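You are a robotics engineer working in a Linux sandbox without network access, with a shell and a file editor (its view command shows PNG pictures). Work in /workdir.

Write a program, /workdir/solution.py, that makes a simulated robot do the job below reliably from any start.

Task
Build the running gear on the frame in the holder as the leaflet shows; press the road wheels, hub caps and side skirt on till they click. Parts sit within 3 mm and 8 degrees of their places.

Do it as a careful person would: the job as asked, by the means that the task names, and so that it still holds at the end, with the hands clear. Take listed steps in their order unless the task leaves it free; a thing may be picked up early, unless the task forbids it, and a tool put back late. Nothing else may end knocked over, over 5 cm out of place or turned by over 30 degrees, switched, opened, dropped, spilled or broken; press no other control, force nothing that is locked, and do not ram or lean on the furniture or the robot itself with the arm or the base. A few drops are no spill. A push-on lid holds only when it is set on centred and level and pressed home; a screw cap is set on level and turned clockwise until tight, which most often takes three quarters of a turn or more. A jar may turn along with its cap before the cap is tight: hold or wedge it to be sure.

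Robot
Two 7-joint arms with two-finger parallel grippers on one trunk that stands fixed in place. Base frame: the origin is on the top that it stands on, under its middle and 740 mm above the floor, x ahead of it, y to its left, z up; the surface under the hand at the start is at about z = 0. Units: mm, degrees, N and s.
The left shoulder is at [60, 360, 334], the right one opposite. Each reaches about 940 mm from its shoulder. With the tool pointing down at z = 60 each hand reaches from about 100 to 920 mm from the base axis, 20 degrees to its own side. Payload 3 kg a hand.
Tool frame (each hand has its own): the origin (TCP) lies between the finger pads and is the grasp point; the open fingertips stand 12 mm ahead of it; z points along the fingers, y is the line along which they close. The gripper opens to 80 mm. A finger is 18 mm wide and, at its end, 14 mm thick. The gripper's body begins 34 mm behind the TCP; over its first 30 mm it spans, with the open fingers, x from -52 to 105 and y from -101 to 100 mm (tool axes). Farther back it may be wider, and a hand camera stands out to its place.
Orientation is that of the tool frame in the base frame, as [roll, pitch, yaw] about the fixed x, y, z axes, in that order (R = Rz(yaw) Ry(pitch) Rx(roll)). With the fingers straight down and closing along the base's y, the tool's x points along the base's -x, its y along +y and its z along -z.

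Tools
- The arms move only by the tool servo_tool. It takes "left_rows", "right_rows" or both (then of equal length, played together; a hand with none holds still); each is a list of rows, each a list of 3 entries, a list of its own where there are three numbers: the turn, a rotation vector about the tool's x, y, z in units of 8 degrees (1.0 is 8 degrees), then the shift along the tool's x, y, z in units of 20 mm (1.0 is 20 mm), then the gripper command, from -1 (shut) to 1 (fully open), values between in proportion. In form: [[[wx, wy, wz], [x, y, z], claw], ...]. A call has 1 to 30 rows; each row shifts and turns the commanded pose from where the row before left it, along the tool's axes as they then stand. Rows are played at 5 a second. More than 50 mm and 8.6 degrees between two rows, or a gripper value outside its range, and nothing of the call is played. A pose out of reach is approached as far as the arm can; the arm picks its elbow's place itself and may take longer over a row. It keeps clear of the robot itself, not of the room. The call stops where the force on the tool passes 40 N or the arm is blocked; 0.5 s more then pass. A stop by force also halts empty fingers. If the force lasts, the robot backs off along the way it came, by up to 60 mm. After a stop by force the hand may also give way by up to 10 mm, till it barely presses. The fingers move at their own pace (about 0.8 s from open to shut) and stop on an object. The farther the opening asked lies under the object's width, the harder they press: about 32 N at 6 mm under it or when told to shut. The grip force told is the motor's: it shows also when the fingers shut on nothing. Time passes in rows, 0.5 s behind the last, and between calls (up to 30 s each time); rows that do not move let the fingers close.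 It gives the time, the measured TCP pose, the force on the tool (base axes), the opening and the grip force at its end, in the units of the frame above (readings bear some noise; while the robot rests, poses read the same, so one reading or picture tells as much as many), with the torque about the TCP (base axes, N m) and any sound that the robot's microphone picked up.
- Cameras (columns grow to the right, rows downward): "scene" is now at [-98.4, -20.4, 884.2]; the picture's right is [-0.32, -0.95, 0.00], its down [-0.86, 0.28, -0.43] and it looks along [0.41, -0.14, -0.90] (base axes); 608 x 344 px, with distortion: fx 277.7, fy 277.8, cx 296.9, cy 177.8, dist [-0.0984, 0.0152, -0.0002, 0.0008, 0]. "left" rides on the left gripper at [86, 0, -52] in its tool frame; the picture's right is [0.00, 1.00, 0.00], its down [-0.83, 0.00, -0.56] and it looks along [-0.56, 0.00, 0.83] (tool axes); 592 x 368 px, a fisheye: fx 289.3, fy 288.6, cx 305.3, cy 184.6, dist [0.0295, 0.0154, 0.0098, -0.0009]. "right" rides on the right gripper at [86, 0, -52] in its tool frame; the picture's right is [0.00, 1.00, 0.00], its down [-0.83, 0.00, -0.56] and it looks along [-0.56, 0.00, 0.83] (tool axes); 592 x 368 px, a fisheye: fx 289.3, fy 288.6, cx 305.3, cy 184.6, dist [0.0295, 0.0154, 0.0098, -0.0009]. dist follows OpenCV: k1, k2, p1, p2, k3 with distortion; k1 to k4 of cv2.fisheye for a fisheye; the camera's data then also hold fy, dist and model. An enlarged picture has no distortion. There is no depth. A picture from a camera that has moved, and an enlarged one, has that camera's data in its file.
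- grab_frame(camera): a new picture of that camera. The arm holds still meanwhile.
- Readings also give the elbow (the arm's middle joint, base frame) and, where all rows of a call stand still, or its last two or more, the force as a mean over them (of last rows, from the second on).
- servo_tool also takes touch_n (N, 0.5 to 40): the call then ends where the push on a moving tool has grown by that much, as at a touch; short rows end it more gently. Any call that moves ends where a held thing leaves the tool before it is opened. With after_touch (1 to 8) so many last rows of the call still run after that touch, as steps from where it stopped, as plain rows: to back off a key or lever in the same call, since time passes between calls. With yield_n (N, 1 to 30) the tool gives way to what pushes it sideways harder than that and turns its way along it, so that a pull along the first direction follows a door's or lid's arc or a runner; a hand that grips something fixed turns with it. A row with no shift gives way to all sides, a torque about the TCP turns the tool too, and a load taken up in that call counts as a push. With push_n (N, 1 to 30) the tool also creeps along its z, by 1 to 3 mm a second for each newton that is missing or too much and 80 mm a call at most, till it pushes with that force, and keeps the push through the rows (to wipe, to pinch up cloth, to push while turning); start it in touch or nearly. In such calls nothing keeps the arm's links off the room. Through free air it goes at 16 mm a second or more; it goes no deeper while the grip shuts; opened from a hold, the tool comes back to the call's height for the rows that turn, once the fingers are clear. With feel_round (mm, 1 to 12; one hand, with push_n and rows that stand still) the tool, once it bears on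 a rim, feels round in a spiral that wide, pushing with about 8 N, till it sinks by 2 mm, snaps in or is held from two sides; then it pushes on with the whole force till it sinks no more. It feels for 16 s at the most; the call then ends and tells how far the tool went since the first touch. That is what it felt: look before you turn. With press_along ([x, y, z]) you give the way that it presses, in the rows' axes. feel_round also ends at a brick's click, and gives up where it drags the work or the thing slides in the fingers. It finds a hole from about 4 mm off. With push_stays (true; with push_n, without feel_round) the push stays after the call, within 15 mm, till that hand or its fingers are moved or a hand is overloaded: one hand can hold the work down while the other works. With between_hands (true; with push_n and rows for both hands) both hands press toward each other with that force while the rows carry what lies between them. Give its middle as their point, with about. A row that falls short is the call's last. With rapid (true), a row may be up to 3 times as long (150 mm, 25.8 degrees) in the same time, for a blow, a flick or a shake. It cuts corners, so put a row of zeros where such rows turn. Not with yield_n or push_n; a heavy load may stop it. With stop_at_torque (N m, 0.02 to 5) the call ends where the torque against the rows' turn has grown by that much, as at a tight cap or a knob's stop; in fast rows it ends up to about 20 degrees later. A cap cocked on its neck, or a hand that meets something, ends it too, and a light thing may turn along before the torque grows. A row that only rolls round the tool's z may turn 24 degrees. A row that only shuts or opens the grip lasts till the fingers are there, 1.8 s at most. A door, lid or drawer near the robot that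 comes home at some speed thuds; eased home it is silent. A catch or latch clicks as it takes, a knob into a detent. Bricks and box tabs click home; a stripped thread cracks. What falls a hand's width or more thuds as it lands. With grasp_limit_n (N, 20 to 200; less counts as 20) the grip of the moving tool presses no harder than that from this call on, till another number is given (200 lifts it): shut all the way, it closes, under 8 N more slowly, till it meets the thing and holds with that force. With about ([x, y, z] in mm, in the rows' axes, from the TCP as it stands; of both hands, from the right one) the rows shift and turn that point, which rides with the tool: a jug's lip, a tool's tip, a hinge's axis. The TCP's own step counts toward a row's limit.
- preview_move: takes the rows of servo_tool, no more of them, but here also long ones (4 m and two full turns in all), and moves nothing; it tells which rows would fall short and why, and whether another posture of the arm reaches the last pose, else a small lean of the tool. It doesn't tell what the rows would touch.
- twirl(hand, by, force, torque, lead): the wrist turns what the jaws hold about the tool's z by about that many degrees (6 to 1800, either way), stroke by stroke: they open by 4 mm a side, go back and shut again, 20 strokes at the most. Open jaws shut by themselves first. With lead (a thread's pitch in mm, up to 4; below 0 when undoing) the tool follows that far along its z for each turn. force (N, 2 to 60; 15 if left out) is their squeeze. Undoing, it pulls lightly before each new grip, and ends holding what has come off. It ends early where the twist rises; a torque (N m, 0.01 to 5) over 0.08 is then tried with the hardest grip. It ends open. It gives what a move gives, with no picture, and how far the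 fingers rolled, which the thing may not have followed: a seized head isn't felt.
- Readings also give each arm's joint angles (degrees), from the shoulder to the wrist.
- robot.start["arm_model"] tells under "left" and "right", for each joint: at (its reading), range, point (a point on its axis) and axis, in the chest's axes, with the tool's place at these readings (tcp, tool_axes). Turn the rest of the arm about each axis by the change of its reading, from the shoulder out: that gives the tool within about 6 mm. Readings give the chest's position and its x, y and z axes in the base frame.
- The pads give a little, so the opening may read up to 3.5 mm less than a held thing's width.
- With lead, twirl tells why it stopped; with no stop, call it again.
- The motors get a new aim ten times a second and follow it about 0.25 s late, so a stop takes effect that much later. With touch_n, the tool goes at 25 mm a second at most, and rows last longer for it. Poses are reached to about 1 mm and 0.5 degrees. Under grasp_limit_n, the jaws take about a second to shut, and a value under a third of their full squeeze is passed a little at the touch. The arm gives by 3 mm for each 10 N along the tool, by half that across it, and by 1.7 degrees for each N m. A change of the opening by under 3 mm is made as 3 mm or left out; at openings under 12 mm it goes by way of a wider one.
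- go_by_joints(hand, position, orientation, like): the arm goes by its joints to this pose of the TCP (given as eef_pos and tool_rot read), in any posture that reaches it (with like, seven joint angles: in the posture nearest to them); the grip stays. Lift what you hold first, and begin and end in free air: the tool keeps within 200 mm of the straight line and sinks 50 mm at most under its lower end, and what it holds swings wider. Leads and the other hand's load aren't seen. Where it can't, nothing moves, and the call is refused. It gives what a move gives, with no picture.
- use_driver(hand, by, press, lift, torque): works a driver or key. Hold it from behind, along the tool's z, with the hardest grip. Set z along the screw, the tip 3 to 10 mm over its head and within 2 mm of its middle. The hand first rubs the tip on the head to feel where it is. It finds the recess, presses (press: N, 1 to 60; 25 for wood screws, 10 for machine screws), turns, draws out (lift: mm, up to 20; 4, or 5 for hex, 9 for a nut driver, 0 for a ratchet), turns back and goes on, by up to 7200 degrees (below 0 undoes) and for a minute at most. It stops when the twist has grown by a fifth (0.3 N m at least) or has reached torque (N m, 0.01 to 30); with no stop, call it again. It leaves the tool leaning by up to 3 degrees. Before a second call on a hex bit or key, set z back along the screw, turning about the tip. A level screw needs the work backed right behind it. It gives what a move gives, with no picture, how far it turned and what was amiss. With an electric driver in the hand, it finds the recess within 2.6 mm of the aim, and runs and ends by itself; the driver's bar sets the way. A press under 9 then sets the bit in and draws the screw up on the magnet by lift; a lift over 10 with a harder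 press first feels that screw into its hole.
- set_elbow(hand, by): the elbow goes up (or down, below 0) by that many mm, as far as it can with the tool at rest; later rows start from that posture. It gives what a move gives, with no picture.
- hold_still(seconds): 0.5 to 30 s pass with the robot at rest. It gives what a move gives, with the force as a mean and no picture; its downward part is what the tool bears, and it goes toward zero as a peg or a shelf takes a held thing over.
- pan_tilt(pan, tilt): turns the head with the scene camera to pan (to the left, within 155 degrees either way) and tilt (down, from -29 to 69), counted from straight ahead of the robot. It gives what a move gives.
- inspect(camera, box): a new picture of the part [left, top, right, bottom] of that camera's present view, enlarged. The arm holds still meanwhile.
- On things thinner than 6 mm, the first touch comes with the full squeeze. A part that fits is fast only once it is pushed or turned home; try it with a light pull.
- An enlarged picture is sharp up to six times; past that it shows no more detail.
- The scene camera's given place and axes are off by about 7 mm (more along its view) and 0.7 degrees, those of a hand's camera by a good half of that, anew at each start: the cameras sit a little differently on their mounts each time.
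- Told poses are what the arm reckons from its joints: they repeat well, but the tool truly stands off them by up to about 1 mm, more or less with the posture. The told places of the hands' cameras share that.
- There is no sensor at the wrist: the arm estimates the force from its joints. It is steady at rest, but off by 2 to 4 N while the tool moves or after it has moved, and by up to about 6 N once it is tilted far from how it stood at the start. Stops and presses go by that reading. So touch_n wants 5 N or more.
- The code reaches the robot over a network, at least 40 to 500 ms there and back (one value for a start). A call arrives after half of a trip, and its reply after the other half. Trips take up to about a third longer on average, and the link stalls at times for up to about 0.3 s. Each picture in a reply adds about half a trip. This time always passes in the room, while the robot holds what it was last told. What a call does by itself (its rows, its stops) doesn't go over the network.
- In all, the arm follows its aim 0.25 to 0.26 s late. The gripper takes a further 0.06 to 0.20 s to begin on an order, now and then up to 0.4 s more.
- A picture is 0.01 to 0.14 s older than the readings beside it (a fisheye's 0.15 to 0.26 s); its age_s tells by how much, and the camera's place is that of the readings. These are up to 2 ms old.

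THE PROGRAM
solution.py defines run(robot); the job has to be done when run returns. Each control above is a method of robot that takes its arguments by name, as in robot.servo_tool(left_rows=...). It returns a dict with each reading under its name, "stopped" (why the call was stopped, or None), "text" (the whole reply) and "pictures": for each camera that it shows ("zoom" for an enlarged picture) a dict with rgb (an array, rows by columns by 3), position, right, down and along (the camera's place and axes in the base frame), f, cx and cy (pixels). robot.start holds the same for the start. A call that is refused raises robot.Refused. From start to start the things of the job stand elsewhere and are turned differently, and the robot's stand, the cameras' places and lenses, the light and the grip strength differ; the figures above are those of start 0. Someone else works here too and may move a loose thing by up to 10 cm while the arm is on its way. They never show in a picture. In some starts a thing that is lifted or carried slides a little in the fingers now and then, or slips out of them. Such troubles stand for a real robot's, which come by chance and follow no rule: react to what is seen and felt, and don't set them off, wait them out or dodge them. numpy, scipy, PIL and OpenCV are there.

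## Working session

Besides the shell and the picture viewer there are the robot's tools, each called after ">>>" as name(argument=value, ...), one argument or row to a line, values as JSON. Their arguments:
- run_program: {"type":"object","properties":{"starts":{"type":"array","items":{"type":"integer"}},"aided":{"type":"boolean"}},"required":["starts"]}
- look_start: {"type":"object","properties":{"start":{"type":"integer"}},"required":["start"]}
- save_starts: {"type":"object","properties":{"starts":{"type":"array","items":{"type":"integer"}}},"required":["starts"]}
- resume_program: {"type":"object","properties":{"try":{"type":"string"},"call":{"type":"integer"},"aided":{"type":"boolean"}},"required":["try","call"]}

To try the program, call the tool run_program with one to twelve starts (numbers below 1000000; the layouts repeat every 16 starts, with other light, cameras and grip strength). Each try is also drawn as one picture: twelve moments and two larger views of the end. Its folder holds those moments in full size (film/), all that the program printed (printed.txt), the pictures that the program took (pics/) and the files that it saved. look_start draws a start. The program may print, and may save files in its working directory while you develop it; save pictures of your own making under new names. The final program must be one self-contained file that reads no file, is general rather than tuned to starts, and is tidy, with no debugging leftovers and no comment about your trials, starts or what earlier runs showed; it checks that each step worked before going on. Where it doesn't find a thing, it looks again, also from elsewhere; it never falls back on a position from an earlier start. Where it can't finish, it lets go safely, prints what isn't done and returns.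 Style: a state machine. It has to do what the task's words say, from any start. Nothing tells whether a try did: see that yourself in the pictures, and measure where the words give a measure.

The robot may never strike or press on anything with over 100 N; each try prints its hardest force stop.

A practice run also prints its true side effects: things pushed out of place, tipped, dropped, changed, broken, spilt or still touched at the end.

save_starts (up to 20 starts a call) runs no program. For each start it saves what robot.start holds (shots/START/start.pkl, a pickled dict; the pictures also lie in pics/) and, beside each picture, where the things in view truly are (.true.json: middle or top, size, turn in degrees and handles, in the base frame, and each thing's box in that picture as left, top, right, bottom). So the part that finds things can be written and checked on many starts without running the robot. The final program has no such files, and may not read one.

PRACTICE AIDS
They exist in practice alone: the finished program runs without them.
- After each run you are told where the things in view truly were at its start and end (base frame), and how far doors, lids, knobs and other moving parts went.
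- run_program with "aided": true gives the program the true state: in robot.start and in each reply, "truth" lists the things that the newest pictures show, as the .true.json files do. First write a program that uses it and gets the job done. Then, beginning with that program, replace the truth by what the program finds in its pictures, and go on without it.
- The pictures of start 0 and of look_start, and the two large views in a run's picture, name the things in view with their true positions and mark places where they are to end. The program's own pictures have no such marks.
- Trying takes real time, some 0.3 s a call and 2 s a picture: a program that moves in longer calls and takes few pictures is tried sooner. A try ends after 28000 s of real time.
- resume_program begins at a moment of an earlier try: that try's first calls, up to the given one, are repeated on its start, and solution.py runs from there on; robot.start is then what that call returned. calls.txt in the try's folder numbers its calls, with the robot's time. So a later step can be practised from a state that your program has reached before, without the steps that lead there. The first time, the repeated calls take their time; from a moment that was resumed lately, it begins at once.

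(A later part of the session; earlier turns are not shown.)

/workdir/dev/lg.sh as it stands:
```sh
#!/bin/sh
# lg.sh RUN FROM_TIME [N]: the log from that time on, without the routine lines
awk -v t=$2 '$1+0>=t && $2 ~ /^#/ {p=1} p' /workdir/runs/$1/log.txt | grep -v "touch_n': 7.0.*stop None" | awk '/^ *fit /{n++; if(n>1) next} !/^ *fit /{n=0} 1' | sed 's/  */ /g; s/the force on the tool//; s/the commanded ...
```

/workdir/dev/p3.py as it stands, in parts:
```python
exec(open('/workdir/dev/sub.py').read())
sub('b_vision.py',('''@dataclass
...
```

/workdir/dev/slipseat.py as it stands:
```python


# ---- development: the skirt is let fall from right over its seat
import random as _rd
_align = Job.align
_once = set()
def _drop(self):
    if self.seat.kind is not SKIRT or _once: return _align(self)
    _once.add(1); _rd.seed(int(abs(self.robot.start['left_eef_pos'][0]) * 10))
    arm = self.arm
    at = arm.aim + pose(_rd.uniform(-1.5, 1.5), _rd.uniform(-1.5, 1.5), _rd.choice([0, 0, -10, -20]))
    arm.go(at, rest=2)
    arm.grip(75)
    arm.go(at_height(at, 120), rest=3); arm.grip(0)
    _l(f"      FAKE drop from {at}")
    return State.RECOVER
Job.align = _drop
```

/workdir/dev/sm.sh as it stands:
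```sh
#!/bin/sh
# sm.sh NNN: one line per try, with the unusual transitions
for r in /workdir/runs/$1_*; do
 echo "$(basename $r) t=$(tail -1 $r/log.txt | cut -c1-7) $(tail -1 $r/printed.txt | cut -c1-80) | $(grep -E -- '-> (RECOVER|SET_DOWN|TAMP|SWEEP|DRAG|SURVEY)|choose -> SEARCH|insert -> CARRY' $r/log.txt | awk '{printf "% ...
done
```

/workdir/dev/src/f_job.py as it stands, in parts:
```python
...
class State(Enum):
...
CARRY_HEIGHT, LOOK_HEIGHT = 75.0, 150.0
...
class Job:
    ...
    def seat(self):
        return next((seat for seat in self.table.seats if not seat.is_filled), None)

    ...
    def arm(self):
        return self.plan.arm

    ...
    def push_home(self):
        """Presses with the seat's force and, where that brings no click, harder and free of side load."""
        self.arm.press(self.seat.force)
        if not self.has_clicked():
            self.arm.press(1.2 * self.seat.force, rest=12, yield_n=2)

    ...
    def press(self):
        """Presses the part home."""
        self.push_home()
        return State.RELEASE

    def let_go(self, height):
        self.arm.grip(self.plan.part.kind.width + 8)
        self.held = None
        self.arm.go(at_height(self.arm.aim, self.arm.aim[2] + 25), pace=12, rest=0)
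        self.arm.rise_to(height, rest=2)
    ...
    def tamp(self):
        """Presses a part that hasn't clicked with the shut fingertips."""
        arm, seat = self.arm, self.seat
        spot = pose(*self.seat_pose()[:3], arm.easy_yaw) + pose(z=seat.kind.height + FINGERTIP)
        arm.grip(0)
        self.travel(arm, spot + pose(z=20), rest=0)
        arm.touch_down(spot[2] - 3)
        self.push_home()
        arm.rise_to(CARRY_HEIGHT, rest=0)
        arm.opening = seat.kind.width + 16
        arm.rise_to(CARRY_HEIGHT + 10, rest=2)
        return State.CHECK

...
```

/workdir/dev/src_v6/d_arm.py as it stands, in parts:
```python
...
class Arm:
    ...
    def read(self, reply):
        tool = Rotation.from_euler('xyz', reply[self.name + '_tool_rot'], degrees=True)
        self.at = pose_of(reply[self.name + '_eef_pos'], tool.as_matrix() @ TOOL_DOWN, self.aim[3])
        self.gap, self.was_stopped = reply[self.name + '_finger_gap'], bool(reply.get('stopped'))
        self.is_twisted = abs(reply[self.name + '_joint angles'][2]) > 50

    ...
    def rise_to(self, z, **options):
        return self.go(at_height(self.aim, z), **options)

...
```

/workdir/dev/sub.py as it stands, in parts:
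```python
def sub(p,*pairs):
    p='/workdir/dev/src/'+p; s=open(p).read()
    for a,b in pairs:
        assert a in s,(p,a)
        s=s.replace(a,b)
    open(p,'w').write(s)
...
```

```bash
cd /workdir; sh dev/sm.sh 052; for s in 8000 8005; do echo == $s; awk '/FAKE drop/{p=1} p' runs/052_start$s/log.txt | grep -v "touch_n': 7.0.*stop None" | awk '/^ *fit /{n++; if(n>1) next} !/^ *fit /{n=0} 1' | sed 's/  */ /g; s/the force on the tool//; s/the commanded pose.*//; s/stopped in //' | cut -c1-200 | head -70; done
```

```text
052_start8000 t= 968.4  The running gear is complete. | 313:carry>SET_DOWN 532:insert>CARRY 554:insert>CARRY 580:insert>SET_DOWN 750:choose>DRAG 802:choose>TAMP 838:check>RECOVER 895:carry>SET_DOWN  feel=4 tw=0 lim=1 prev=0
052_start8001 t= 800.7  The running gear is complete. | 580:choose>DRAG 611:carry>SET_DOWN 706:carry>SET_DOWN  feel=0 tw=2 lim=0 prev=0
052_start8002 t= 709.5  The running gear is complete. | 597:choose>TAMP 637:check>RECOVER  feel=3 tw=0 lim=0 prev=0
052_start8003 t= 644.0  The running gear is complete. | 471:carry>SET_DOWN 596:choose>TAMP  feel=4 tw=0 lim=0 prev=0
052_start8004 t= 601.2  The running gear is complete. | 370:carry>SET_DOWN 513:choose>DRAG 562:choose>TAMP  feel=0 tw=0 lim=0 prev=0
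052_start8005 t= 614.0  Not done: side skirt (no click heard) | 300:carry>SET_DOWN 510:choose>DRAG 559:choose>TAMP 591:check>TAMP  feel=0 tw=0 lim=0 prev=0
052_start8006 t= 645.1  The running gear is complete. | 457:carry>RECOVER 457:recover>SET_DOWN 461:set_down>RECOVER 557:choose>DRAG 612:choose>TAMP  feel=0 tw=1 lim=0 prev=0
052_start8007 t= 629.9  The running gear is complete. | 518:choose>DRAG 548:grasp>RECOVER 597:choose>TAMP  feel=0 tw=0 lim=0 prev=0
== 8000
 FAKE drop from [ 401.1 -124.4 83. 90. 0. 0. ]
 785.1 #426-428 recover -> HUNT 
 789.5 #428-433 hunt -> EXAMINE [ 408.6 -113.3 13. 0. ] [ 408.6 -142.9 13. 0. ] [408.6 -83.7 13. 0. ] [471. -80. 2. 0.5]
 802.6 #433-439 examine -> CHOOSE side skirt [ 400.2 -110.1 35. 0. -0. 0. ] tilt -49
 802.6 #439-439 choose -> TAMP side skirt SEAT right part [471. -80. 2. 0.5] start [471.1 -95. 16.5 90.5 0. -4. ] open 40 room 6.6 end [ 400.1 -125.8 46.5 90. 0. 0. ] tilt 0>0
 #442 {'touch_n': 7.0} pos [ 400.7 -112.1 68. ] F [ 0. -1.2 3.3] gap 0.0 heard None stop row 4 (right hand):  changed by as much as was asked; 
 #443 {'push_n': 25} pos [ 400.9 -111.9 67.5] F [-7.7 -8.9 23.9] gap 0.0 heard None stop None
 #444 {'push_n': 6} pos [ 400.9 -111.8 67.9] F [-2. -3.9 6.8] gap 0.0 heard None stop None
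 #446 {'push_n': 30.0, 'yield_n': 2} pos [ 400.4 -111.3 66.6] F [-4.7 -2.8 30.1] gap 0.0 heard None stop None
 #447 {'push_n': 6, 'yield_n': 2} pos [ 399.8 -111.9 67.5] F [2.3 0.6 6.3] gap 0.0 heard None stop None
 834.7 #439-450 tamp -> CHECK at [ 398.6 -113.2 85. 89.2 0. -2.7] gap 50.1 tw 0
 fit side skirt guess [ 400.1 -110.8 33. 0. 0. 0. ] -> [395.36, -110.24, 32.62, -0.07, 0.0, 0.0] sup 0.49 inview 1.00
 838.9 #450-453 check -> RECOVER at [ 400. -379.7 449.9 90.2 0. -0.2] gap 50.1 tw 0
 841.5 #453-455 recover -> HUNT 
 841.5 #455-458 hunt -> EXAMINE [ 408.6 -113.3 13. 0. ] [ 408.6 -142.9 13. 0. ] [408.6 -83.7 13. 0. ] [471. -80. 2. 0.5]
 854.5 #458-464 examine -> CHOOSE side skirt [ 399.4 -110.2 35.1 0. -0. 0. ] tilt -52
 854.5 #464-465 choose -> APPROACH side skirt STAGE right part [ 399.4 -110.2 35.1 0. ] start [399.4 -39.4 61.4 90. -0. 0. ] open 50 room 7.4 end [228.4 17.3 33.5 115. 0. 25. ] tilt -52>27
 885.5 #465-466 approach -> GRASP 
 891.9 #466-471 grasp -> CARRY at [398.1 -38.7 61. 90. 0.1 0.3] gap 8.1 tw 0 part-seat [-2.4 1.6 2.2]
 895.2 #471-472 carry -> SET_DOWN at [229.1 17.4 99.7 115. -0.1 25. ] gap 8.1 tw 0 part-seat [-151.2 59.9 43.1]
 #474 {'touch_n': 6} pos [228.7 17.8 42.4] F [-0.6 1.6 1.3] gap 7.8 heard None stop row 4 (right hand):  changed by as much as was asked; 
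 904.4 #472-478 set_down -> HUNT at [228.9 17.2 74.9 115.1 0. 25. ] gap 42.0 tw 0
 909.6 #478-483 hunt -> EXAMINE [250. -48.8 2. 27. ] [262. -75.8 2. 27. ] [277. -99.8 2. 27. ] [248.3 -51.6 9.7 25. ]
 922.5 #483-489 examine -> CHOOSE side skirt [252.2 -50. 1. 26.5 0. -0.1] tilt 0
 922.5 #489-490 choose -> APPROACH side skirt SEAT right part [252.2 -50. 1. 26.5] start [258.8 -63.4 14.5 116.5 0.1 0. ] open 50 room 16.3 end [ 400.1 -125.8 46.5 90. 0. 0. ] tilt 0>0
 940.5 #490-491 approach -> GRASP 
 946.7 #491-495 grasp -> CARRY at [259.1 -63.2 15.3 116.6 0.2 -0.1] gap 33.3 tw 0 part-seat [-147.9 61.4 -32.1]
 949.9 #495-496 carry -> ALIGN at [ 400. -125.9 99.9 90. 0.1 -0.1] gap 33.3 tw 0 part-seat [-0.3 0.3 52.6]
 fit side skirt guess [ 15. 0. -14.3 -90. 0. 0. ] -> [15.08, -0.23, -13.88, -89.92, -0.11, 0.0] sup 0.74 inview 0.45
 954.1 #496-500 align -> INSERT at [ 400.3 -126.3 58.1 90. 0.1 -0.1] gap 33.3 tw 0 part-seat [ 0.2 -0. 11.1]
 #501 {'touch_n': 9} pos [ 400.4 -126.3 47.9] F [0. 1.5 2.8] gap 33.3 heard None stop None
 956.0 #500-501 insert -> PRESS at [ 400.4 -126.3 47.9 90. 0.2 -0.2] gap 33.3 tw 0 part-seat [ 0.4 -0.1 0.9]
 #502 {'push_n': 25} pos [ 400.4 -126.2 46.6] F [-3.3 -2.9 25.9] gap 33.3 heard snap stop None
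 #503 {'push_n': 6} pos [ 400.1 -126.2 46.6] F [ 0.8 -0.3 6.5] gap 33.3 heard None stop None
 960.5 #501-504 press -> RELEASE at [ 400.1 -126.2 46.6 90. 0.1 -0.2] gap 33.3 tw 0 part-seat [ 0.1 0.1 -0.4]
 964.1 #504-507 release -> CHECK at [ 399.8 -126.8 86.1 90. 0.1 -0.2] gap 42.3 tw 0
 fit side skirt guess [ 400.1 -110.8 33. 0. 0. 0. ] -> [399.97, -111.2, 33.07, 0.09, 0.0, 0.0] sup 0.99 inview 1.00
 968.4 #507-510 check -> CHOOSE at [ 399.5 -379.7 449.9 89.9 0. -0.2] gap 42.3 tw 0
 968.4 #510-510 choose -> INSPECT SEAT right part [252.2 -50. 1. 26.5] start [258.8 -63.4 14.5 116.5 0.1 0. ] open 50 room 16.3 end [ 400.1 -125.8 46.5 90. 0. 0. ] tilt 0>0
 fit road wheel guess [369. -90.8 15. 0. 0. 0. ] -> [368.9, -91.15, 15.3, 0.01, 0.0, 0.0] sup 1.00 inview 1.00
 968.4 #510-511 inspect -> WITHDRAW at [ 399.5 -379.7 449.9 89.9 0. -0.2] gap 42.3 tw 0
 968.4 #511-511 withdraw -> END at [ 399.5 -379.7 449.9 89.9 0. -0.2] gap 42.3 tw 0
== 8005
 FAKE drop from [401. -25.8 83. 90.1 0. 0. ]
 542.7 #359-361 recover -> HUNT 
 547.4 #361-366 hunt -> EXAMINE [408.6 -10.9 13. 0. ] [408.6 -40.5 13. 0. ] [408.6 18.7 13. 0. ] [473.1 -3.5 2. 1.3]
 559.5 #366-372 examine -> CHOOSE side skirt [397.5 -11. 36.4 -0.5 -0. -0.1] tilt -19
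 559.5 #372-372 choose -> TAMP side skirt SEAT right part [473.1 -3.5 2. 1.3] start [473.4 -18.5 16.5 91.3 0. -4. ] open 44 room 6.4 end [399.8 -25. 46.5 90.1 0. 0. ] tilt 0>0
 #375 {'touch_n': 7.0} pos [399.5 -9.3 60.1] F [ 0.2 -1.2 1.7] gap 0.0 heard None stop row 7 (right hand):  changed by as much as was asked; 
 #376 {'push_n': 25} pos [399.5 -9.4 59.3] F [-4.2 -1.6 23.1] gap 0.0 heard None stop None
 #377 {'push_n': 6} pos [400. -9.6 60.1] F [1.4 1.3 6.6] gap 0.0 heard None stop None
 #379 {'push_n': 30.0, 'yield_n': 2} pos [399.8 -9.1 58.8] F [-1.4 0. 30. ] gap 0.0 heard None stop None
 #380 {'push_n': 6, 'yield_n': 2} pos [398.8 -9.9 59.6] F [1.1 0. 7.9] gap 0.0 heard None stop None
 587.5 #372-383 tamp -> CHECK at [398.3 -11.1 84.5 89.5 2.5 -1.1] gap 50.5 tw 0
 fit side skirt guess [399.8 -10. 33. 0.1 0. 0. ] -> [399.71, -11.07, 34.44, 0.41, 0.0, 0.0] sup 0.99 inview 1.00
 591.6 #383-386 check -> TAMP at [ 399.7 -380.1 449.6 90. 0. 0. ] gap 50.5 tw 0
 #389 {'touch_n': 7.0} pos [400. -10.4 60.2] F [1. 0.3 2. ] gap 0.0 heard None stop row 7 (right hand):  changed by as much as was asked; 
 #390 {'push_n': 25} pos [400.4 -9.7 59.3] F [-4.8 -4.1 25.5] gap 0.0 heard None stop None
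 #391 {'push_n': 6} pos [400.4 -9.9 60.2] F [ 1.8 -0.8 7.7] gap 0.0 heard None stop None
 #393 {'push_n': 30.0, 'yield_n': 2} pos [400.2 -9.5 59.2] F [ 2.1 0.4 29.6] gap 0.0 heard None stop None
 #394 {'push_n': 6, 'yield_n': 2} pos [398.7 -10.7 59.5] F [2.7 1.1 5.1] gap 0.0 heard None stop None
 610.0 #386-397 tamp -> CHECK at [397.6 -11.7 84.6 90.5 1.3 -1.4] gap 50.2 tw 0
 fit side skirt guess [399.8 -10. 33. 0.1 0. 0. ] -> [398.29, -10.73, 33.55, -1.02, 0.0, 0.0] sup 0.60 inview 1.00
 614.0 #397-400 check -> CHOOSE at [ 399.7 -379.9 449.6 89.8 -0.2 -0.1] gap 50.2 tw 0
 614.0 #400-400 choose -> INSPECT SEAT right part [473.1 -3.5 2. 1.3] start [473.4 -18.5 16.5 91.3 0. -4. ] open 44 room 6.4 end [399.8 -25. 46.5 90.1 0. 0. ] tilt 0>0
 fit road wheel guess [368.8 10. 15. 0.1 0. 0. ] -> [368.51, 9.3, 15.11, 0.06, 0.0, 0.0] sup 0.96 inview 1.00
 614.0 #400-401 inspect -> WITHDRAW at [ 399.7 -379.9 449.6 89.8 -0.2 -0.1] gap 50.2 tw 0
 614.0 #401-401 withdraw -> END at [ 399.7 -379.9 449.6 89.8 -0.2 -0.1] gap 50.2 tw 0
```

```bash
cd /workdir; sh dev/lg.sh 052_start8000 495 62; echo; sh dev/lg.sh 052_start8006 445 30
```

```text
 497.1 #291-293 approach -> CHOOSE trac[243. -80.3 2. 178.2]
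 497.1 #293-294 choose -> GRASP track SEAT left part [243. -80.3 2. 178.2] start [ 241.2 -136.2 16.5 -271.8 0. 0. ] open 69 room 19.5 end [374. -54.8 28.5 -90. 0. 0. ] tilt 0>0
 507.9 #294-300 grasp -> CARRY at [ 240.9 -136.4 18. -271.6 -0.1 0.2] gap 52.9 tw 0 part-seat [-131.4 29.9 -11.9]
 515.7 #300-302 carry -> ALIGN at [255.1 -54.7 83.9 -89.8 0. -0.2] gap 52.9 tw 0 part-seat [-118.5 -0.4 53.9]
 fit track guess [ 56. 0. -16. 90. 0. 0.] -> [71.3, -0.62, -18.91, 89.72, 3.33, 0.0] sup 0.73 inview 0.46
 525.2 #302-310 align -> INSERT at [373.9 -37.9 58. -89.4 -3.2 0. ] gap 52.9 tw 0 part-seat [ 0.3 0.2 29.1]
 #311 {'touch_n': 9} pos [374.5 -38.3 46.7] F [0.3 0.6 1.4] gap 52.9 heard None stop row 9 (left hand):  changed by as much as was asked; 
 #312 {'push_n': 10, 'feel_round': 3} pos [375.3 -37.8 46.1] F [0.1 1.4 2.3] gap 52.9 heard None stop row 8 (left hand):  passed its limit at 40 N (the readings are from after the 
 532.5 #310-313 insert -> CARRY at [375.4 -36.9 72.3 -89.8 -3.2 0.5] gap 52.9 tw 0 part-seat [ 1.4 1.2 43.4]
 535.0 #313-314 carry -> ALIGN at [254.5 -54.5 82.8 -89.8 0. -0.1] gap 52.9 tw 0 part-seat [-119.7 -15.5 49.9]
 fit track guess [ 71.3 -0.6 -18.9 89.7 0. 0. ] -> [71.42, -0.62, -18.99, 89.79, 3.32, 0.0] sup 0.74 inview 0.46
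 544.6 #314-322 align -> INSERT at [374.1 -38.3 58.4 -90.2 -3.4 0.1] gap 52.9 tw 0 part-seat [-0.5 -0.4 29.7]
 #323 {'touch_n': 9} pos [374.3 -38.1 46.3] F [0.5 0.6 2. ] gap 52.9 heard None stop row 9 (left hand):  changed by as much as was asked; 
 #324 {'push_n': 10, 'feel_round': 3} pos [370.5 -36.2 46.1] F [ 0.5 -1.4 1.6] gap 52.9 heard None stop row 8 (left hand): it sank and bears again, or is held from two sides; 
 554.5 #322-325 insert -> CARRY at [370.3 -36. 72.6 -90.8 -3.9 0.6] gap 52.9 tw 0 part-seat [-4.9 1.8 44.5]
 557.0 #325-326 carry -> ALIGN at [254.2 -54.9 83.5 -89.9 -0.1 0. ] gap 52.9 tw 0 part-seat [-120.1 -16. 50.7]
 fit track guess [ 71.4 -0.6 -19. 89.8 0. 0. ] -> [71.48, -0.55, -19.22, 89.8, 3.35, 0.0] sup 0.72 inview 0.46
 566.7 #326-334 align -> INSERT at [374.3 -37.3 59. -89.7 -3.3 -0.1] gap 52.9 tw 0 part-seat [ 0.3 0.6 29.9]
 #335 {'touch_n': 9} pos [374.6 -38. 46.5] F [0.6 0.9 2.1] gap 52.9 heard None stop row 9 (left hand):  changed by as much as was asked; 
 #336 {'push_n': 10, 'feel_round': 3} pos [372. -36. 45.5] F [ 0.8 -0.7 2.2] gap 52.9 heard None stop row 8 (left hand): it sank and bears again, or is held from two sides; 
 580.1 #334-337 insert -> SET_DOWN at [371.8 -35.9 72.5 -91.4 -3.6 1.8] gap 52.9 tw 0 part-seat [-3.7 1.9 43.8]
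 #339 {'touch_n': 6} pos [ 240.4 -152.8 18. ] F [0.8 0. 1.8] gap 52.9 heard None stop row 7 (left hand):  changed by as much as was asked; 
 593.0 #337-343 set_down -> HUNT at [ 240.3 -152.5 74.8 -271.5 -3.4 0. ] gap 60.8 tw 0
 602.1 #343-348 hunt -> EXAMINE [ 376. -113.3 13. 0. ] [334. -60.8 2. 0. ] [ 334. -156.8 2. 0. ] [243. -80.3 2. 178.2]
 615.1 #348-354 examine -> EXAMINE 
 636.8 #354-360 examine -> EXAMINE 
 661.7 #360-366 examine -> EXAMINE 
 685.1 #366-372 examine -> CHOOSE track [243.5 -80.8 1.3 178.3 -0. -0.1] tilt 0
 698.7 #372-375 choose -> APPROACH track SEAT left part [243.5 -80.8 1.3 178.3] start [ 242.7 -110.8 15.8 -271.7 -0.1 0. ] open 69 room 18.7 end [374. -80.8 28.5 -90. 0. 0. ] tilt 0>0
 705.6 #375-376 approach -> GRASP 
 712.1 #376-380 grasp -> CARRY at [ 242.8 -111. 17. -271.7 0. 0.1] gap 52.9 tw 0 part-seat [-130.1 29.3 -12.7]
 718.8 #380-381 carry -> ALIGN at [253.9 -81.1 101.1 -89.9 -0.2 0.1] gap 52.9 tw 0 part-seat [-119.8 -0.8 71.5]
 fit track guess [ 30. 0. -15.7 90. 0. 0. ] -> [30.71, -0.23, -13.99, 90.11, 0.3, 0.0] sup 0.70 inview 0.38
 728.8 #381-389 align -> INSERT at [374.3 -79.1 57.6 -90.4 -0.1 0.2] gap 52.9 tw 0 part-seat [ 0.1 0.5 29.7]
 #390 {'touch_n': 9} pos [374.1 -80. 29.7] F [ 1.9 0. -0.1] gap 52.9 heard None stop None
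 732.4 #389-390 insert -> PRESS at [374.1 -80. 29.7 -90. -0.1 0.1] gap 52.9 tw 0 part-seat [ 0.1 -0.4 1.8]
 #391 {'push_n': 8} pos [374.5 -80.2 28.8] F [0. 0.5 7.5] gap 52.9 heard None stop None
 735.6 #390-392 press -> RELEASE at [374.5 -80.2 28.8 -90.1 -0.1 0.1] gap 52.9 tw 0 part-seat [ 0.5 -0.6 0.9]
 739.6 #392-395 release -> CHECK at [373.9 -79.4 84. -90.1 -0.1 0.1] gap 60.8 tw 0
 fit track guess [ 374.1 -110.8 14. 0. 0. 0. ] -> [373.79, -111.6, 13.8, -0.01, 0.0, 0.0] sup 0.47 inview 0.89
 744.8 #395-401 check -> CHOOSE at [399.5 380.1 449.5 -90.1 0. 0.2] gap 60.8 tw 0
 744.8 #401-402 choose -> APPROACH side skirt DRAG right part [486.7 -78.6 2. 6.7] start [486.7 -78.6 23. 6.7 0. 0. ] open 80 room 22.7 end [470.7 -78.6 23. 0. 0. 0. ] tilt 0>0
 750.6 #402-404 approach -> CHOOSE side[486.9 -79. 2. 6.6]
 750.6 #404-405 choose -> DRAG side skirt DRAG right part [486.9 -79. 2. 6.6] start [486.9 -79. 23. 6.6 0. 0. ] open 80 room 22.6 end [470.9 -79. 23. 0. 0. 0. ] tilt 0>0
 #408 {'touch_n': 7.0} pos [487. -78.7 22.8] F [-0.1 0.8 0.3] gap 79.8 heard None stop row 4 (right hand):  changed by as much as was asked; 
 #409 {'touch_n': 7.0} pos [487.3 -79.2 22.8] F [0.2 0.7 0. ] gap 79.8 heard None stop row 2 (right hand):  changed by as much as was asked; 
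 #410 {'push_n': 8} pos [471.9 -78.3 22.7] F [2.3 0.9 7.1] gap 80.1 heard None stop None
 762.0 #405-412 drag -> CHOOSE at [470.1 -78.6 74.5 -0.4 -0.1 0.1] gap 79.8 tw 0
 762.0 #412-413 choose -> APPROACH side skirt SEAT right part [470.9 -79. 2. 0. ] start [470.9 -94. 16.5 90. 0. -4. ] open 40 room 6.6 end [ 400.1 -125.8 46.5 90. 0. 0. ] tilt 0>0
 766.8 #413-415 approach -> CHOOSE side[471. -80. 2. 0.5]
 766.8 #415-416 choose -> GRASP side skirt SEAT right part [471. -80. 2. 0.5] start [471.1 -95. 16.5 90.5 0. -4. ] open 40 room 6.6 end [ 400.1 -125.8 46.5 90. 0. 0. ] tilt 0>0
 774.2 #416-421 grasp -> CARRY at [471.6 -94.4 16.7 90.4 0.1 -4.2] gap 33.3 tw 0 part-seat [ 72.3 31.8 -31. ]
 776.7 #421-422 carry -> ALIGN at [ 400. -125.7 81.7 90. 0. 0. ] gap 33.3 tw 0 part-seat [-0.3 0.5 33.9]
 FAKE drop from [ 401.1 -124.4 83. 90. 0. 0. ]
 785.1 #426-428 recover -> HUNT 
 789.5 #428-433 hunt -> EXAMINE [ 408.6 -113.3 13. 0. ] [ 408.6 -142.9 13. 0. ] [408.6 -83.7 13. 0. ] [471. -80. 2. 0.5]
 802.6 #433-439 examine -> CHOOSE side skirt [ 400.2 -110.1 35. 0. -0. 0. ] tilt -49
 802.6 #439-439 choose -> TAMP side skirt SEAT right part [471. -80. 2. 0.5] start [471.1 -95. 16.5 90.5 0. -4. ] open 40 room 6.6 end [ 400.1 -125.8 46.5 90. 0. 0. ] tilt 0>0
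 #442 {'touch_n': 7.0} pos [ 400.7 -112.1 68. ] F [ 0. -1.2 3.3] gap 0.0 heard None stop row 4 (right hand):  changed by as much as was asked; 
 #443 {'push_n': 25} pos [ 400.9 -111.9 67.5] F [-7.7 -8.9 23.9] gap 0.0 heard None stop None
 #444 {'push_n': 6} pos [ 400.9 -111.8 67.9] F [-2. -3.9 6.8] gap 0.0 heard None stop None
 #446 {'push_n': 30.0, 'yield_n': 2} pos [ 400.4 -111.3 66.6] F [-4.7 -2.8 30.1] gap 0.0 heard None stop None

 446.7 #272-274 approach -> CHOOSE trac[202.5 3.8 2. 179.4]
 446.7 #274-275 choose -> GRASP track SEAT left part [202.5 3.8 2. 179.4] start [ 201.9 -52.2 16.5 -270.6 0. 0. ] open 69 room 30.0 end [373.4 46.2 28.5 -90.1 0. 0. ] tilt 0>0
 456.2 #275-280 grasp -> CARRY at [ 202.1 -52. 16.8 -270.6 0.2 0.1] gap 52.9 tw 0 part-seat [-171. 14.4 -12.2]
 #281 {} pos [246.9 -52.2 81.9] F [-0.4 0.7 -0.5] gap 7.0 heard None stop row 5 (left hand): the held thing left the tool; 
 457.7 #280-281 carry -> RECOVER at [246.9 -52.2 81.9 89.2 0. 0.2] gap 7.0 tw 0 part-seat [-126. 14.3 53.1]
 457.7 #281-281 recover -> SET_DOWN 
 461.5 #281-283 set_down -> RECOVER at [ 258.5 -52.3 99.9 -323.6 0.3 0.3] gap 0.0 tw 1 part-seat [-70.2 -8.6 70.8]
 464.4 #283-285 recover -> HUNT 
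 476.6 #285-291 hunt -> EXAMINE [190. -7.8 2. 0. ] [190. 37.2 2. 0. ] [190. -52.8 2. 0. ] [202.5 3.8 2. 179.4]
 491.3 #291-297 examine -> CHOOSE track [195.2 -3.4 0.4 180.2 0. -0.1] tilt 0
 491.3 #297-298 choose -> APPROACH track SEAT right part [195.2 -3.4 0.4 180.2] start [195. 52.6 15. 270.2 0.1 0. ] open 69 room 29.1 end [373.2 -65.8 28.5 89.9 0. 0. ] tilt 0>0
 509.2 #298-299 approach -> GRASP 
 516.9 #299-304 grasp -> CARRY at [195.1 53. 15. 270.1 0. 0. ] gap 52.6 tw 0 part-seat [-177.8 6.1 -13.4]
 524.9 #304-306 carry -> ALIGN at [253. -66.3 99.1 90.2 0. -0.1] gap 52.6 tw 0 part-seat [-120.1 -1.2 70.7]
 fit track guess [ 56. 0. -14.5 -90. 0. 0. ] -> [58.76, 1.54, -12.45, -89.76, 0.1, 0.0] sup 0.77 inview 0.40
 534.9 #306-314 align -> INSERT at [373.3 -67.2 56.4 89.7 0. -0.1] gap 52.6 tw 0 part-seat [-0.9 0.7 30. ]
 #315 {'touch_n': 9} pos [374. -67.1 28.1] F [-2. 0.2 5.9] gap 52.6 heard None stop None
 538.8 #314-315 insert -> PRESS at [374. -67.1 28.1 89.6 0. -0.4] gap 52.6 tw 0 part-seat [-0. 0.8 1.7]
 #316 {'push_n': 8} pos [373.9 -67.2 28.1] F [-0.7 1.3 6.4] gap 52.6 heard None stop None
 542.0 #315-317 press -> RELEASE at [373.8 -67.5 28.3 89.9 0. 0. ] gap 52.6 tw 0 part-seat [-0.6 0.4 1.9]
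 546.1 #317-320 release -> CHECK at [373.5 -67.5 84.6 89.9 0. 0. ] gap 60.8 tw 0
 fit track guess [373.3 -9.8 14. -0.1 0. 0. ] -> [372.0, -10.08, 13.96, -0.07, 0.0, 0.0] sup 0.49 inview 0.89
 550.6 #320-326 check -> CHOOSE at [ 399.4 -380.2 450.1 89.9 -0.1 -0.1] gap 60.8 tw 0
 550.6 #326-327 choose -> APPROACH side skirt DRAG right part [509.4 -25.6 2. -1.7] start [509.4 -25.6 23. -1.7 0. 0. ] open 80 room 12.5 end [471.4 -25.6 23. -0.1 0. 0. ] tilt 0>0
 557.0 #327-329 approach -> CHOOSE side[508.7 -25.1 2. -1.6]
 557.0 #329-330 choose -> DRAG side skirt DRAG right part [508.7 -25.1 2. -1.6] start [508.7 -25.1 23. -1.6 0. 0. ] open 80 room 13.0 end [470.7 -25.1 23. -0.1 0. 0. ] tilt 0>0
 #335 {'touch_n': 7.0} pos [509.1 -24.4 22.9] F [0.2 0.8 0. ] gap 79.8 heard None stop row 4 (right hand):  changed by as much as was asked; 
 #336 {'touch_n': 7.0} pos [508.9 -24.5 22.9] F [-0.6 1.1 -0.4] gap 79.8 heard None stop row 2 (right hand):  changed by as much as was asked; 
 #337 {'push_n': 8} pos [470.3 -24.7 23. ] F [ 2.8 -0.3 8.4] gap 79.5 heard None stop None
 571.2 #330-339 drag -> CHOOSE at [468.4 -24.9 74.4 0.1 -0.1 0. ] gap 79.8 tw 0
```

```bash
cd /workdir; for r in runs/047_* runs/052_*; do grep -B3 -- "tamp -> " $r/log.txt | grep -E "push_n|tamp" | sed 's/  */ /g' | cut -c1-130 | sed "s|^|$(basename $r) |"; done | grep -v "push_n': 25" | head -60
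```

```text
047_start1607  #85 {'push_n': 30.0, 'yield_n': 2} pos [369.5 100.8 43.3] F [-1.1 -1. 28.9] gap 0.0 heard snap stop None
047_start1607  #86 {'push_n': 6, 'yield_n': 2} pos [368.8 101.3 43.3] F [-0.3 -0.7 7.8] gap 0.0 heard None stop None
047_start1607  148.7 #81-89 tamp -> CHECK at [368. 102.2 84.6 -90.1 -0.3 -0.5] gap 48.4 tw 0
047_start1607  #149 {'push_n': 30.0, 'yield_n': 2} pos [368.3 18.9 43.3] F [ 2. -3.1 29.4] gap 0.0 heard snap stop None
047_start1607  #150 {'push_n': 6, 'yield_n': 2} pos [367.7 18.5 43.4] F [ 1.6 -1.7 8.5] gap 0.0 heard None stop None
047_start1607  232.0 #145-153 tamp -> CHECK at [366.2 17.2 83.8 89.9 0.1 -0.1] gap 48.4 tw 0
047_start1607  #210 {'push_n': 30.0, 'yield_n': 2} pos [370.2 -59.3 42.9] F [-2.1 -0.9 29. ] gap 0.0 heard snap stop None
047_start1607  #211 {'push_n': 6, 'yield_n': 2} pos [369.8 -58.5 43.6] F [-0.9 -3. 7.1] gap 0.0 heard None stop None
047_start1607  312.6 #206-214 tamp -> CHECK at [368.7 -58. 84.1 -89.9 0.4 -0.4] gap 47.6 tw 0
047_start1607  #306 {'push_n': 19.2, 'yield_n': 2} pos [382. -98.1 54.7] F [-3.2 -0.3 19.3] gap 0.0 heard snap stop None
047_start1607  #307 {'push_n': 6, 'yield_n': 2} pos [381.7 -97.6 54.9] F [-0.4 -2.4 7.6] gap 0.0 heard None stop None
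047_start1607  435.0 #302-310 tamp -> CHECK at [381.1 -96.6 84.7 -90. 0.2 -0.5] gap 31.2 tw 0
047_start1607  #383 {'push_n': 30.0, 'yield_n': 2} pos [399.1 40.4 54.4] F [ 2.7 -2.9 29.7] gap 0.0 heard snap stop None
047_start1607  #384 {'push_n': 6, 'yield_n': 2} pos [398.4 40. 54.5] F [3.5 0. 6.7] gap 0.0 heard None stop None
047_start1607  544.6 #379-387 tamp -> CHECK at [397.8 38.7 83.8 89.8 0.4 0.5] gap 49.6 tw 0
047_start1613  #81 {'push_n': 30.0, 'yield_n': 2} pos [369.2 100. 43. ] F [-1.6 0.6 31.7] gap 0.0 heard snap stop None
047_start1613  #82 {'push_n': 6, 'yield_n': 2} pos [368.7 100.3 43.3] F [ 0.3 -0.9 7.4] gap 0.0 heard None stop None
047_start1613  146.2 #77-85 tamp -> CHECK at [367.5 101.6 84.4 -90. 0.1 0. ] gap 48.2 tw 0
047_start1613  #170 {'push_n': 30.0, 'yield_n': 2} pos [368.5 20.6 43. ] F [-3.2 0.9 31.8] gap 0.0 heard snap stop None
047_start1613  #171 {'push_n': 6, 'yield_n': 2} pos [367.8 21.5 43.2] F [-1.5 -1.4 8.4] gap 0.0 heard None stop None
047_start1613  281.1 #166-174 tamp -> CHECK at [366.1 22.5 85. -90.2 0.4 0.2] gap 48.2 tw 0
047_start1613  #227 {'push_n': 30.0, 'yield_n': 2} pos [368.2 -58. 43. ] F [-0.1 0.6 30.8] gap 0.0 heard snap stop None
047_start1613  #228 {'push_n': 6, 'yield_n': 2} pos [367.8 -57.4 43.2] F [ 1.1 -2.8 6.5] gap 0.0 heard None stop None
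047_start1613  354.4 #223-231 tamp -> CHECK at [367.3 -55.5 84.4 -89.9 0. -0.4] gap 47.9 tw 0
047_start1613  #328 {'push_n': 19.2, 'yield_n': 2} pos [379.5 -98.1 54.2] F [-0.7 -0.4 19.7] gap 0.0 heard snap stop None
047_start1613  #329 {'push_n': 6, 'yield_n': 2} pos [379.3 -97.9 54.4] F [-1.1 0.7 10. ] gap 0.0 heard None stop None
047_start1613  477.8 #324-332 tamp -> CHECK at [378.5 -96.9 84.7 -90.1 -0.1 -1. ] gap 31.0 tw 0
047_start1613  #432 {'push_n': 30.0, 'yield_n': 2} pos [401.5 40.2 54.1] F [-0.6 1.5 28.5] gap 0.0 heard snap stop None
047_start1613  #433 {'push_n': 6, 'yield_n': 2} pos [400.9 39.1 54.3] F [-0.1 2.4 8.7] gap 0.0 heard None stop None
047_start1613  659.1 #428-436 tamp -> CHECK at [399.3 38.6 84.1 90.2 0.7 0.3] gap 50.4 tw 0
047_start3200  #60 {'push_n': 30.0, 'yield_n': 2} pos [369.3 -89.2 43.1] F [-0.3 0.8 29.6] gap 0.0 heard snap stop None
047_start3200  #61 {'push_n': 6, 'yield_n': 2} pos [368.6 -88.1 43.4] F [1.1 1.3 8.6] gap 0.0 heard None stop None
047_start3200  140.2 #56-64 tamp -> CHECK at [367.9 -86.3 85.3 -90.1 -0.5 1.3] gap 47.9 tw 0
047_start3200  #115 {'push_n': 30.0, 'yield_n': 2} pos [369.7 -10.7 43.3] F [-2. -2.6 30.7] gap 0.0 heard snap stop None
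047_start3200  #116 {'push_n': 6, 'yield_n': 2} pos [368.9 -11.3 43.4] F [ 0. -0.5 6.3] gap 0.0 heard None stop None
047_start3200  242.4 #111-119 tamp -> CHECK at [368.1 -12.3 83.9 90. 0.2 0.2] gap 47.9 tw 0
047_start3200  #171 {'push_n': 30.0, 'yield_n': 2} pos [ 369.7 -170.1 43. ] F [-0.3 -2.3 29.8] gap 0.0 heard snap stop None
047_start3200  #172 {'push_n': 6, 'yield_n': 2} pos [ 369.1 -170.8 43.5] F [-0.8 -1.6 9.4] gap 0.0 heard None stop None
047_start3200  342.7 #167-175 tamp -> CHECK at [ 368. -171. 85.4 89.9 0.4 -0.2] gap 48.3 tw 0
047_start3200  #292 {'push_n': 19.2, 'yield_n': 2} pos [380.1 28.6 54.4] F [ 1.6 0.3 16.3] gap 0.0 heard snap stop None
047_start3200  #293 {'push_n': 6, 'yield_n': 2} pos [379.7 28.3 54.5] F [1.2 0.3 6.1] gap 0.0 heard None stop None
047_start3200  552.3 #288-296 tamp -> CHECK at [379. 27.7 84.6 90. 0. 0.2] gap 30.9 tw 0
047_start3211  #57 {'push_n': 30.0, 'yield_n': 2} pos [369.4 9.9 42.7] F [-0.5 2.4 30.6] gap 0.0 heard snap stop None
047_start3211  #58 {'push_n': 6, 'yield_n': 2} pos [368.7 10.6 43.2] F [1.1 0.2 6. ] gap 0.0 heard None stop None
047_start3211  115.6 #53-61 tamp -> CHECK at [367.8 12.1 83.4 -90.1 0. 0.1] gap 47.9 tw 0
047_start3211  #113 {'push_n': 30.0, 'yield_n': 2} pos [368.1 89.5 43. ] F [ 0.5 -1.3 31. ] gap 0.0 heard snap stop None
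047_start3211  #114 {'push_n': 6, 'yield_n': 2} pos [366.9 87.6 43.3] F [-0.8 1.3 7.7] gap 0.0 heard None stop None
047_start3211  195.1 #109-117 tamp -> CHECK at [367. 86.9 84.6 90.3 -0.5 0.1] gap 48.2 tw 0
047_start3211  #171 {'push_n': 30.0, 'yield_n': 2} pos [368.8 -71.4 43.1] F [-1.5 -1.1 28. ] gap 0.0 heard snap stop None
047_start3211  #172 {'push_n': 6, 'yield_n': 2} pos [368.2 -71.5 43.4] F [ 1.8 -2.6 7. ] gap 0.0 heard None stop None
047_start3211  275.9 #167-175 tamp -> CHECK at [367.2 -71.5 84.7 90.2 -0.5 -0. ] gap 48.0 tw 1
047_start3211  #279 {'push_n': 19.2, 'yield_n': 2} pos [381.3 129.2 54.2] F [-1.2 -2. 19.7] gap 0.0 heard snap stop None
047_start3211  #280 {'push_n': 6, 'yield_n': 2} pos [381.1 129. 54.4] F [1.9 0.4 6.9] gap 0.0 heard None stop None
047_start3211  435.3 #275-283 tamp -> CHECK at [380. 127.4 84.6 90. 0.1 -0. ] gap 31.0 tw 0
052_start8000  #444 {'push_n': 6} pos [ 400.9 -111.8 67.9] F [-2. -3.9 6.8] gap 0.0 heard None stop None
052_start8000  #446 {'push_n': 30.0, 'yield_n': 2} pos [ 400.4 -111.3 66.6] F [-4.7 -2.8 30.1] gap 0.0 heard None stop None
052_start8000  #447 {'push_n': 6, 'yield_n': 2} pos [ 399.8 -111.9 67.5] F [2.3 0.6 6.3] gap 0.0 heard None stop None
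052_start8000  834.7 #439-450 tamp -> CHECK at [ 398.6 -113.2 85. 89.2 0. -2.7] gap 50.1 tw 0
052_start8002  #347 {'push_n': 6} pos [399.8 -59.8 55. ] F [-0.5 -3.2 6.3] gap 0.0 heard None stop None
052_start8002  #349 {'push_n': 30.0, 'yield_n': 2} pos [398.8 -59.6 54.1] F [-1.6 -0.1 30.2] gap 0.0 heard None stop None
```

```bash
cd /workdir; python3 - <<'E'
exec(open('dev/sub.py').read())
sub('f_job.py',
('''        """Presses a part that hasn't clicked with the shut fingertips."""
''', '''        """Presses a part that hasn't clicked with the shut fingertips, and feels whether it lies flush."""
'''),
("""        self.push_home()
        arm.rise_to(CARRY_HEIGHT, rest=0)
        arm.opening = seat.kind.width + 16
        arm.rise_to(CARRY_HEIGHT + 10, rest=2)
        return State.CHECK
""", """        self.push_home()
        is_flush = arm.at[2] < spot[2] + 2
        arm.rise_to(CARRY_HEIGHT, rest=0)
        arm.opening = seat.kind.width + 16
        arm.rise_to(CARRY_HEIGHT + 10, rest=2)
        return State.CHECK if is_flush else State.RECOVER
"""),
)
E
awk 'length>108' dev/src/*.py; sh dev/mk.sh dev/dbg.py dev/slipseat.py
```

```text
(no output)
```

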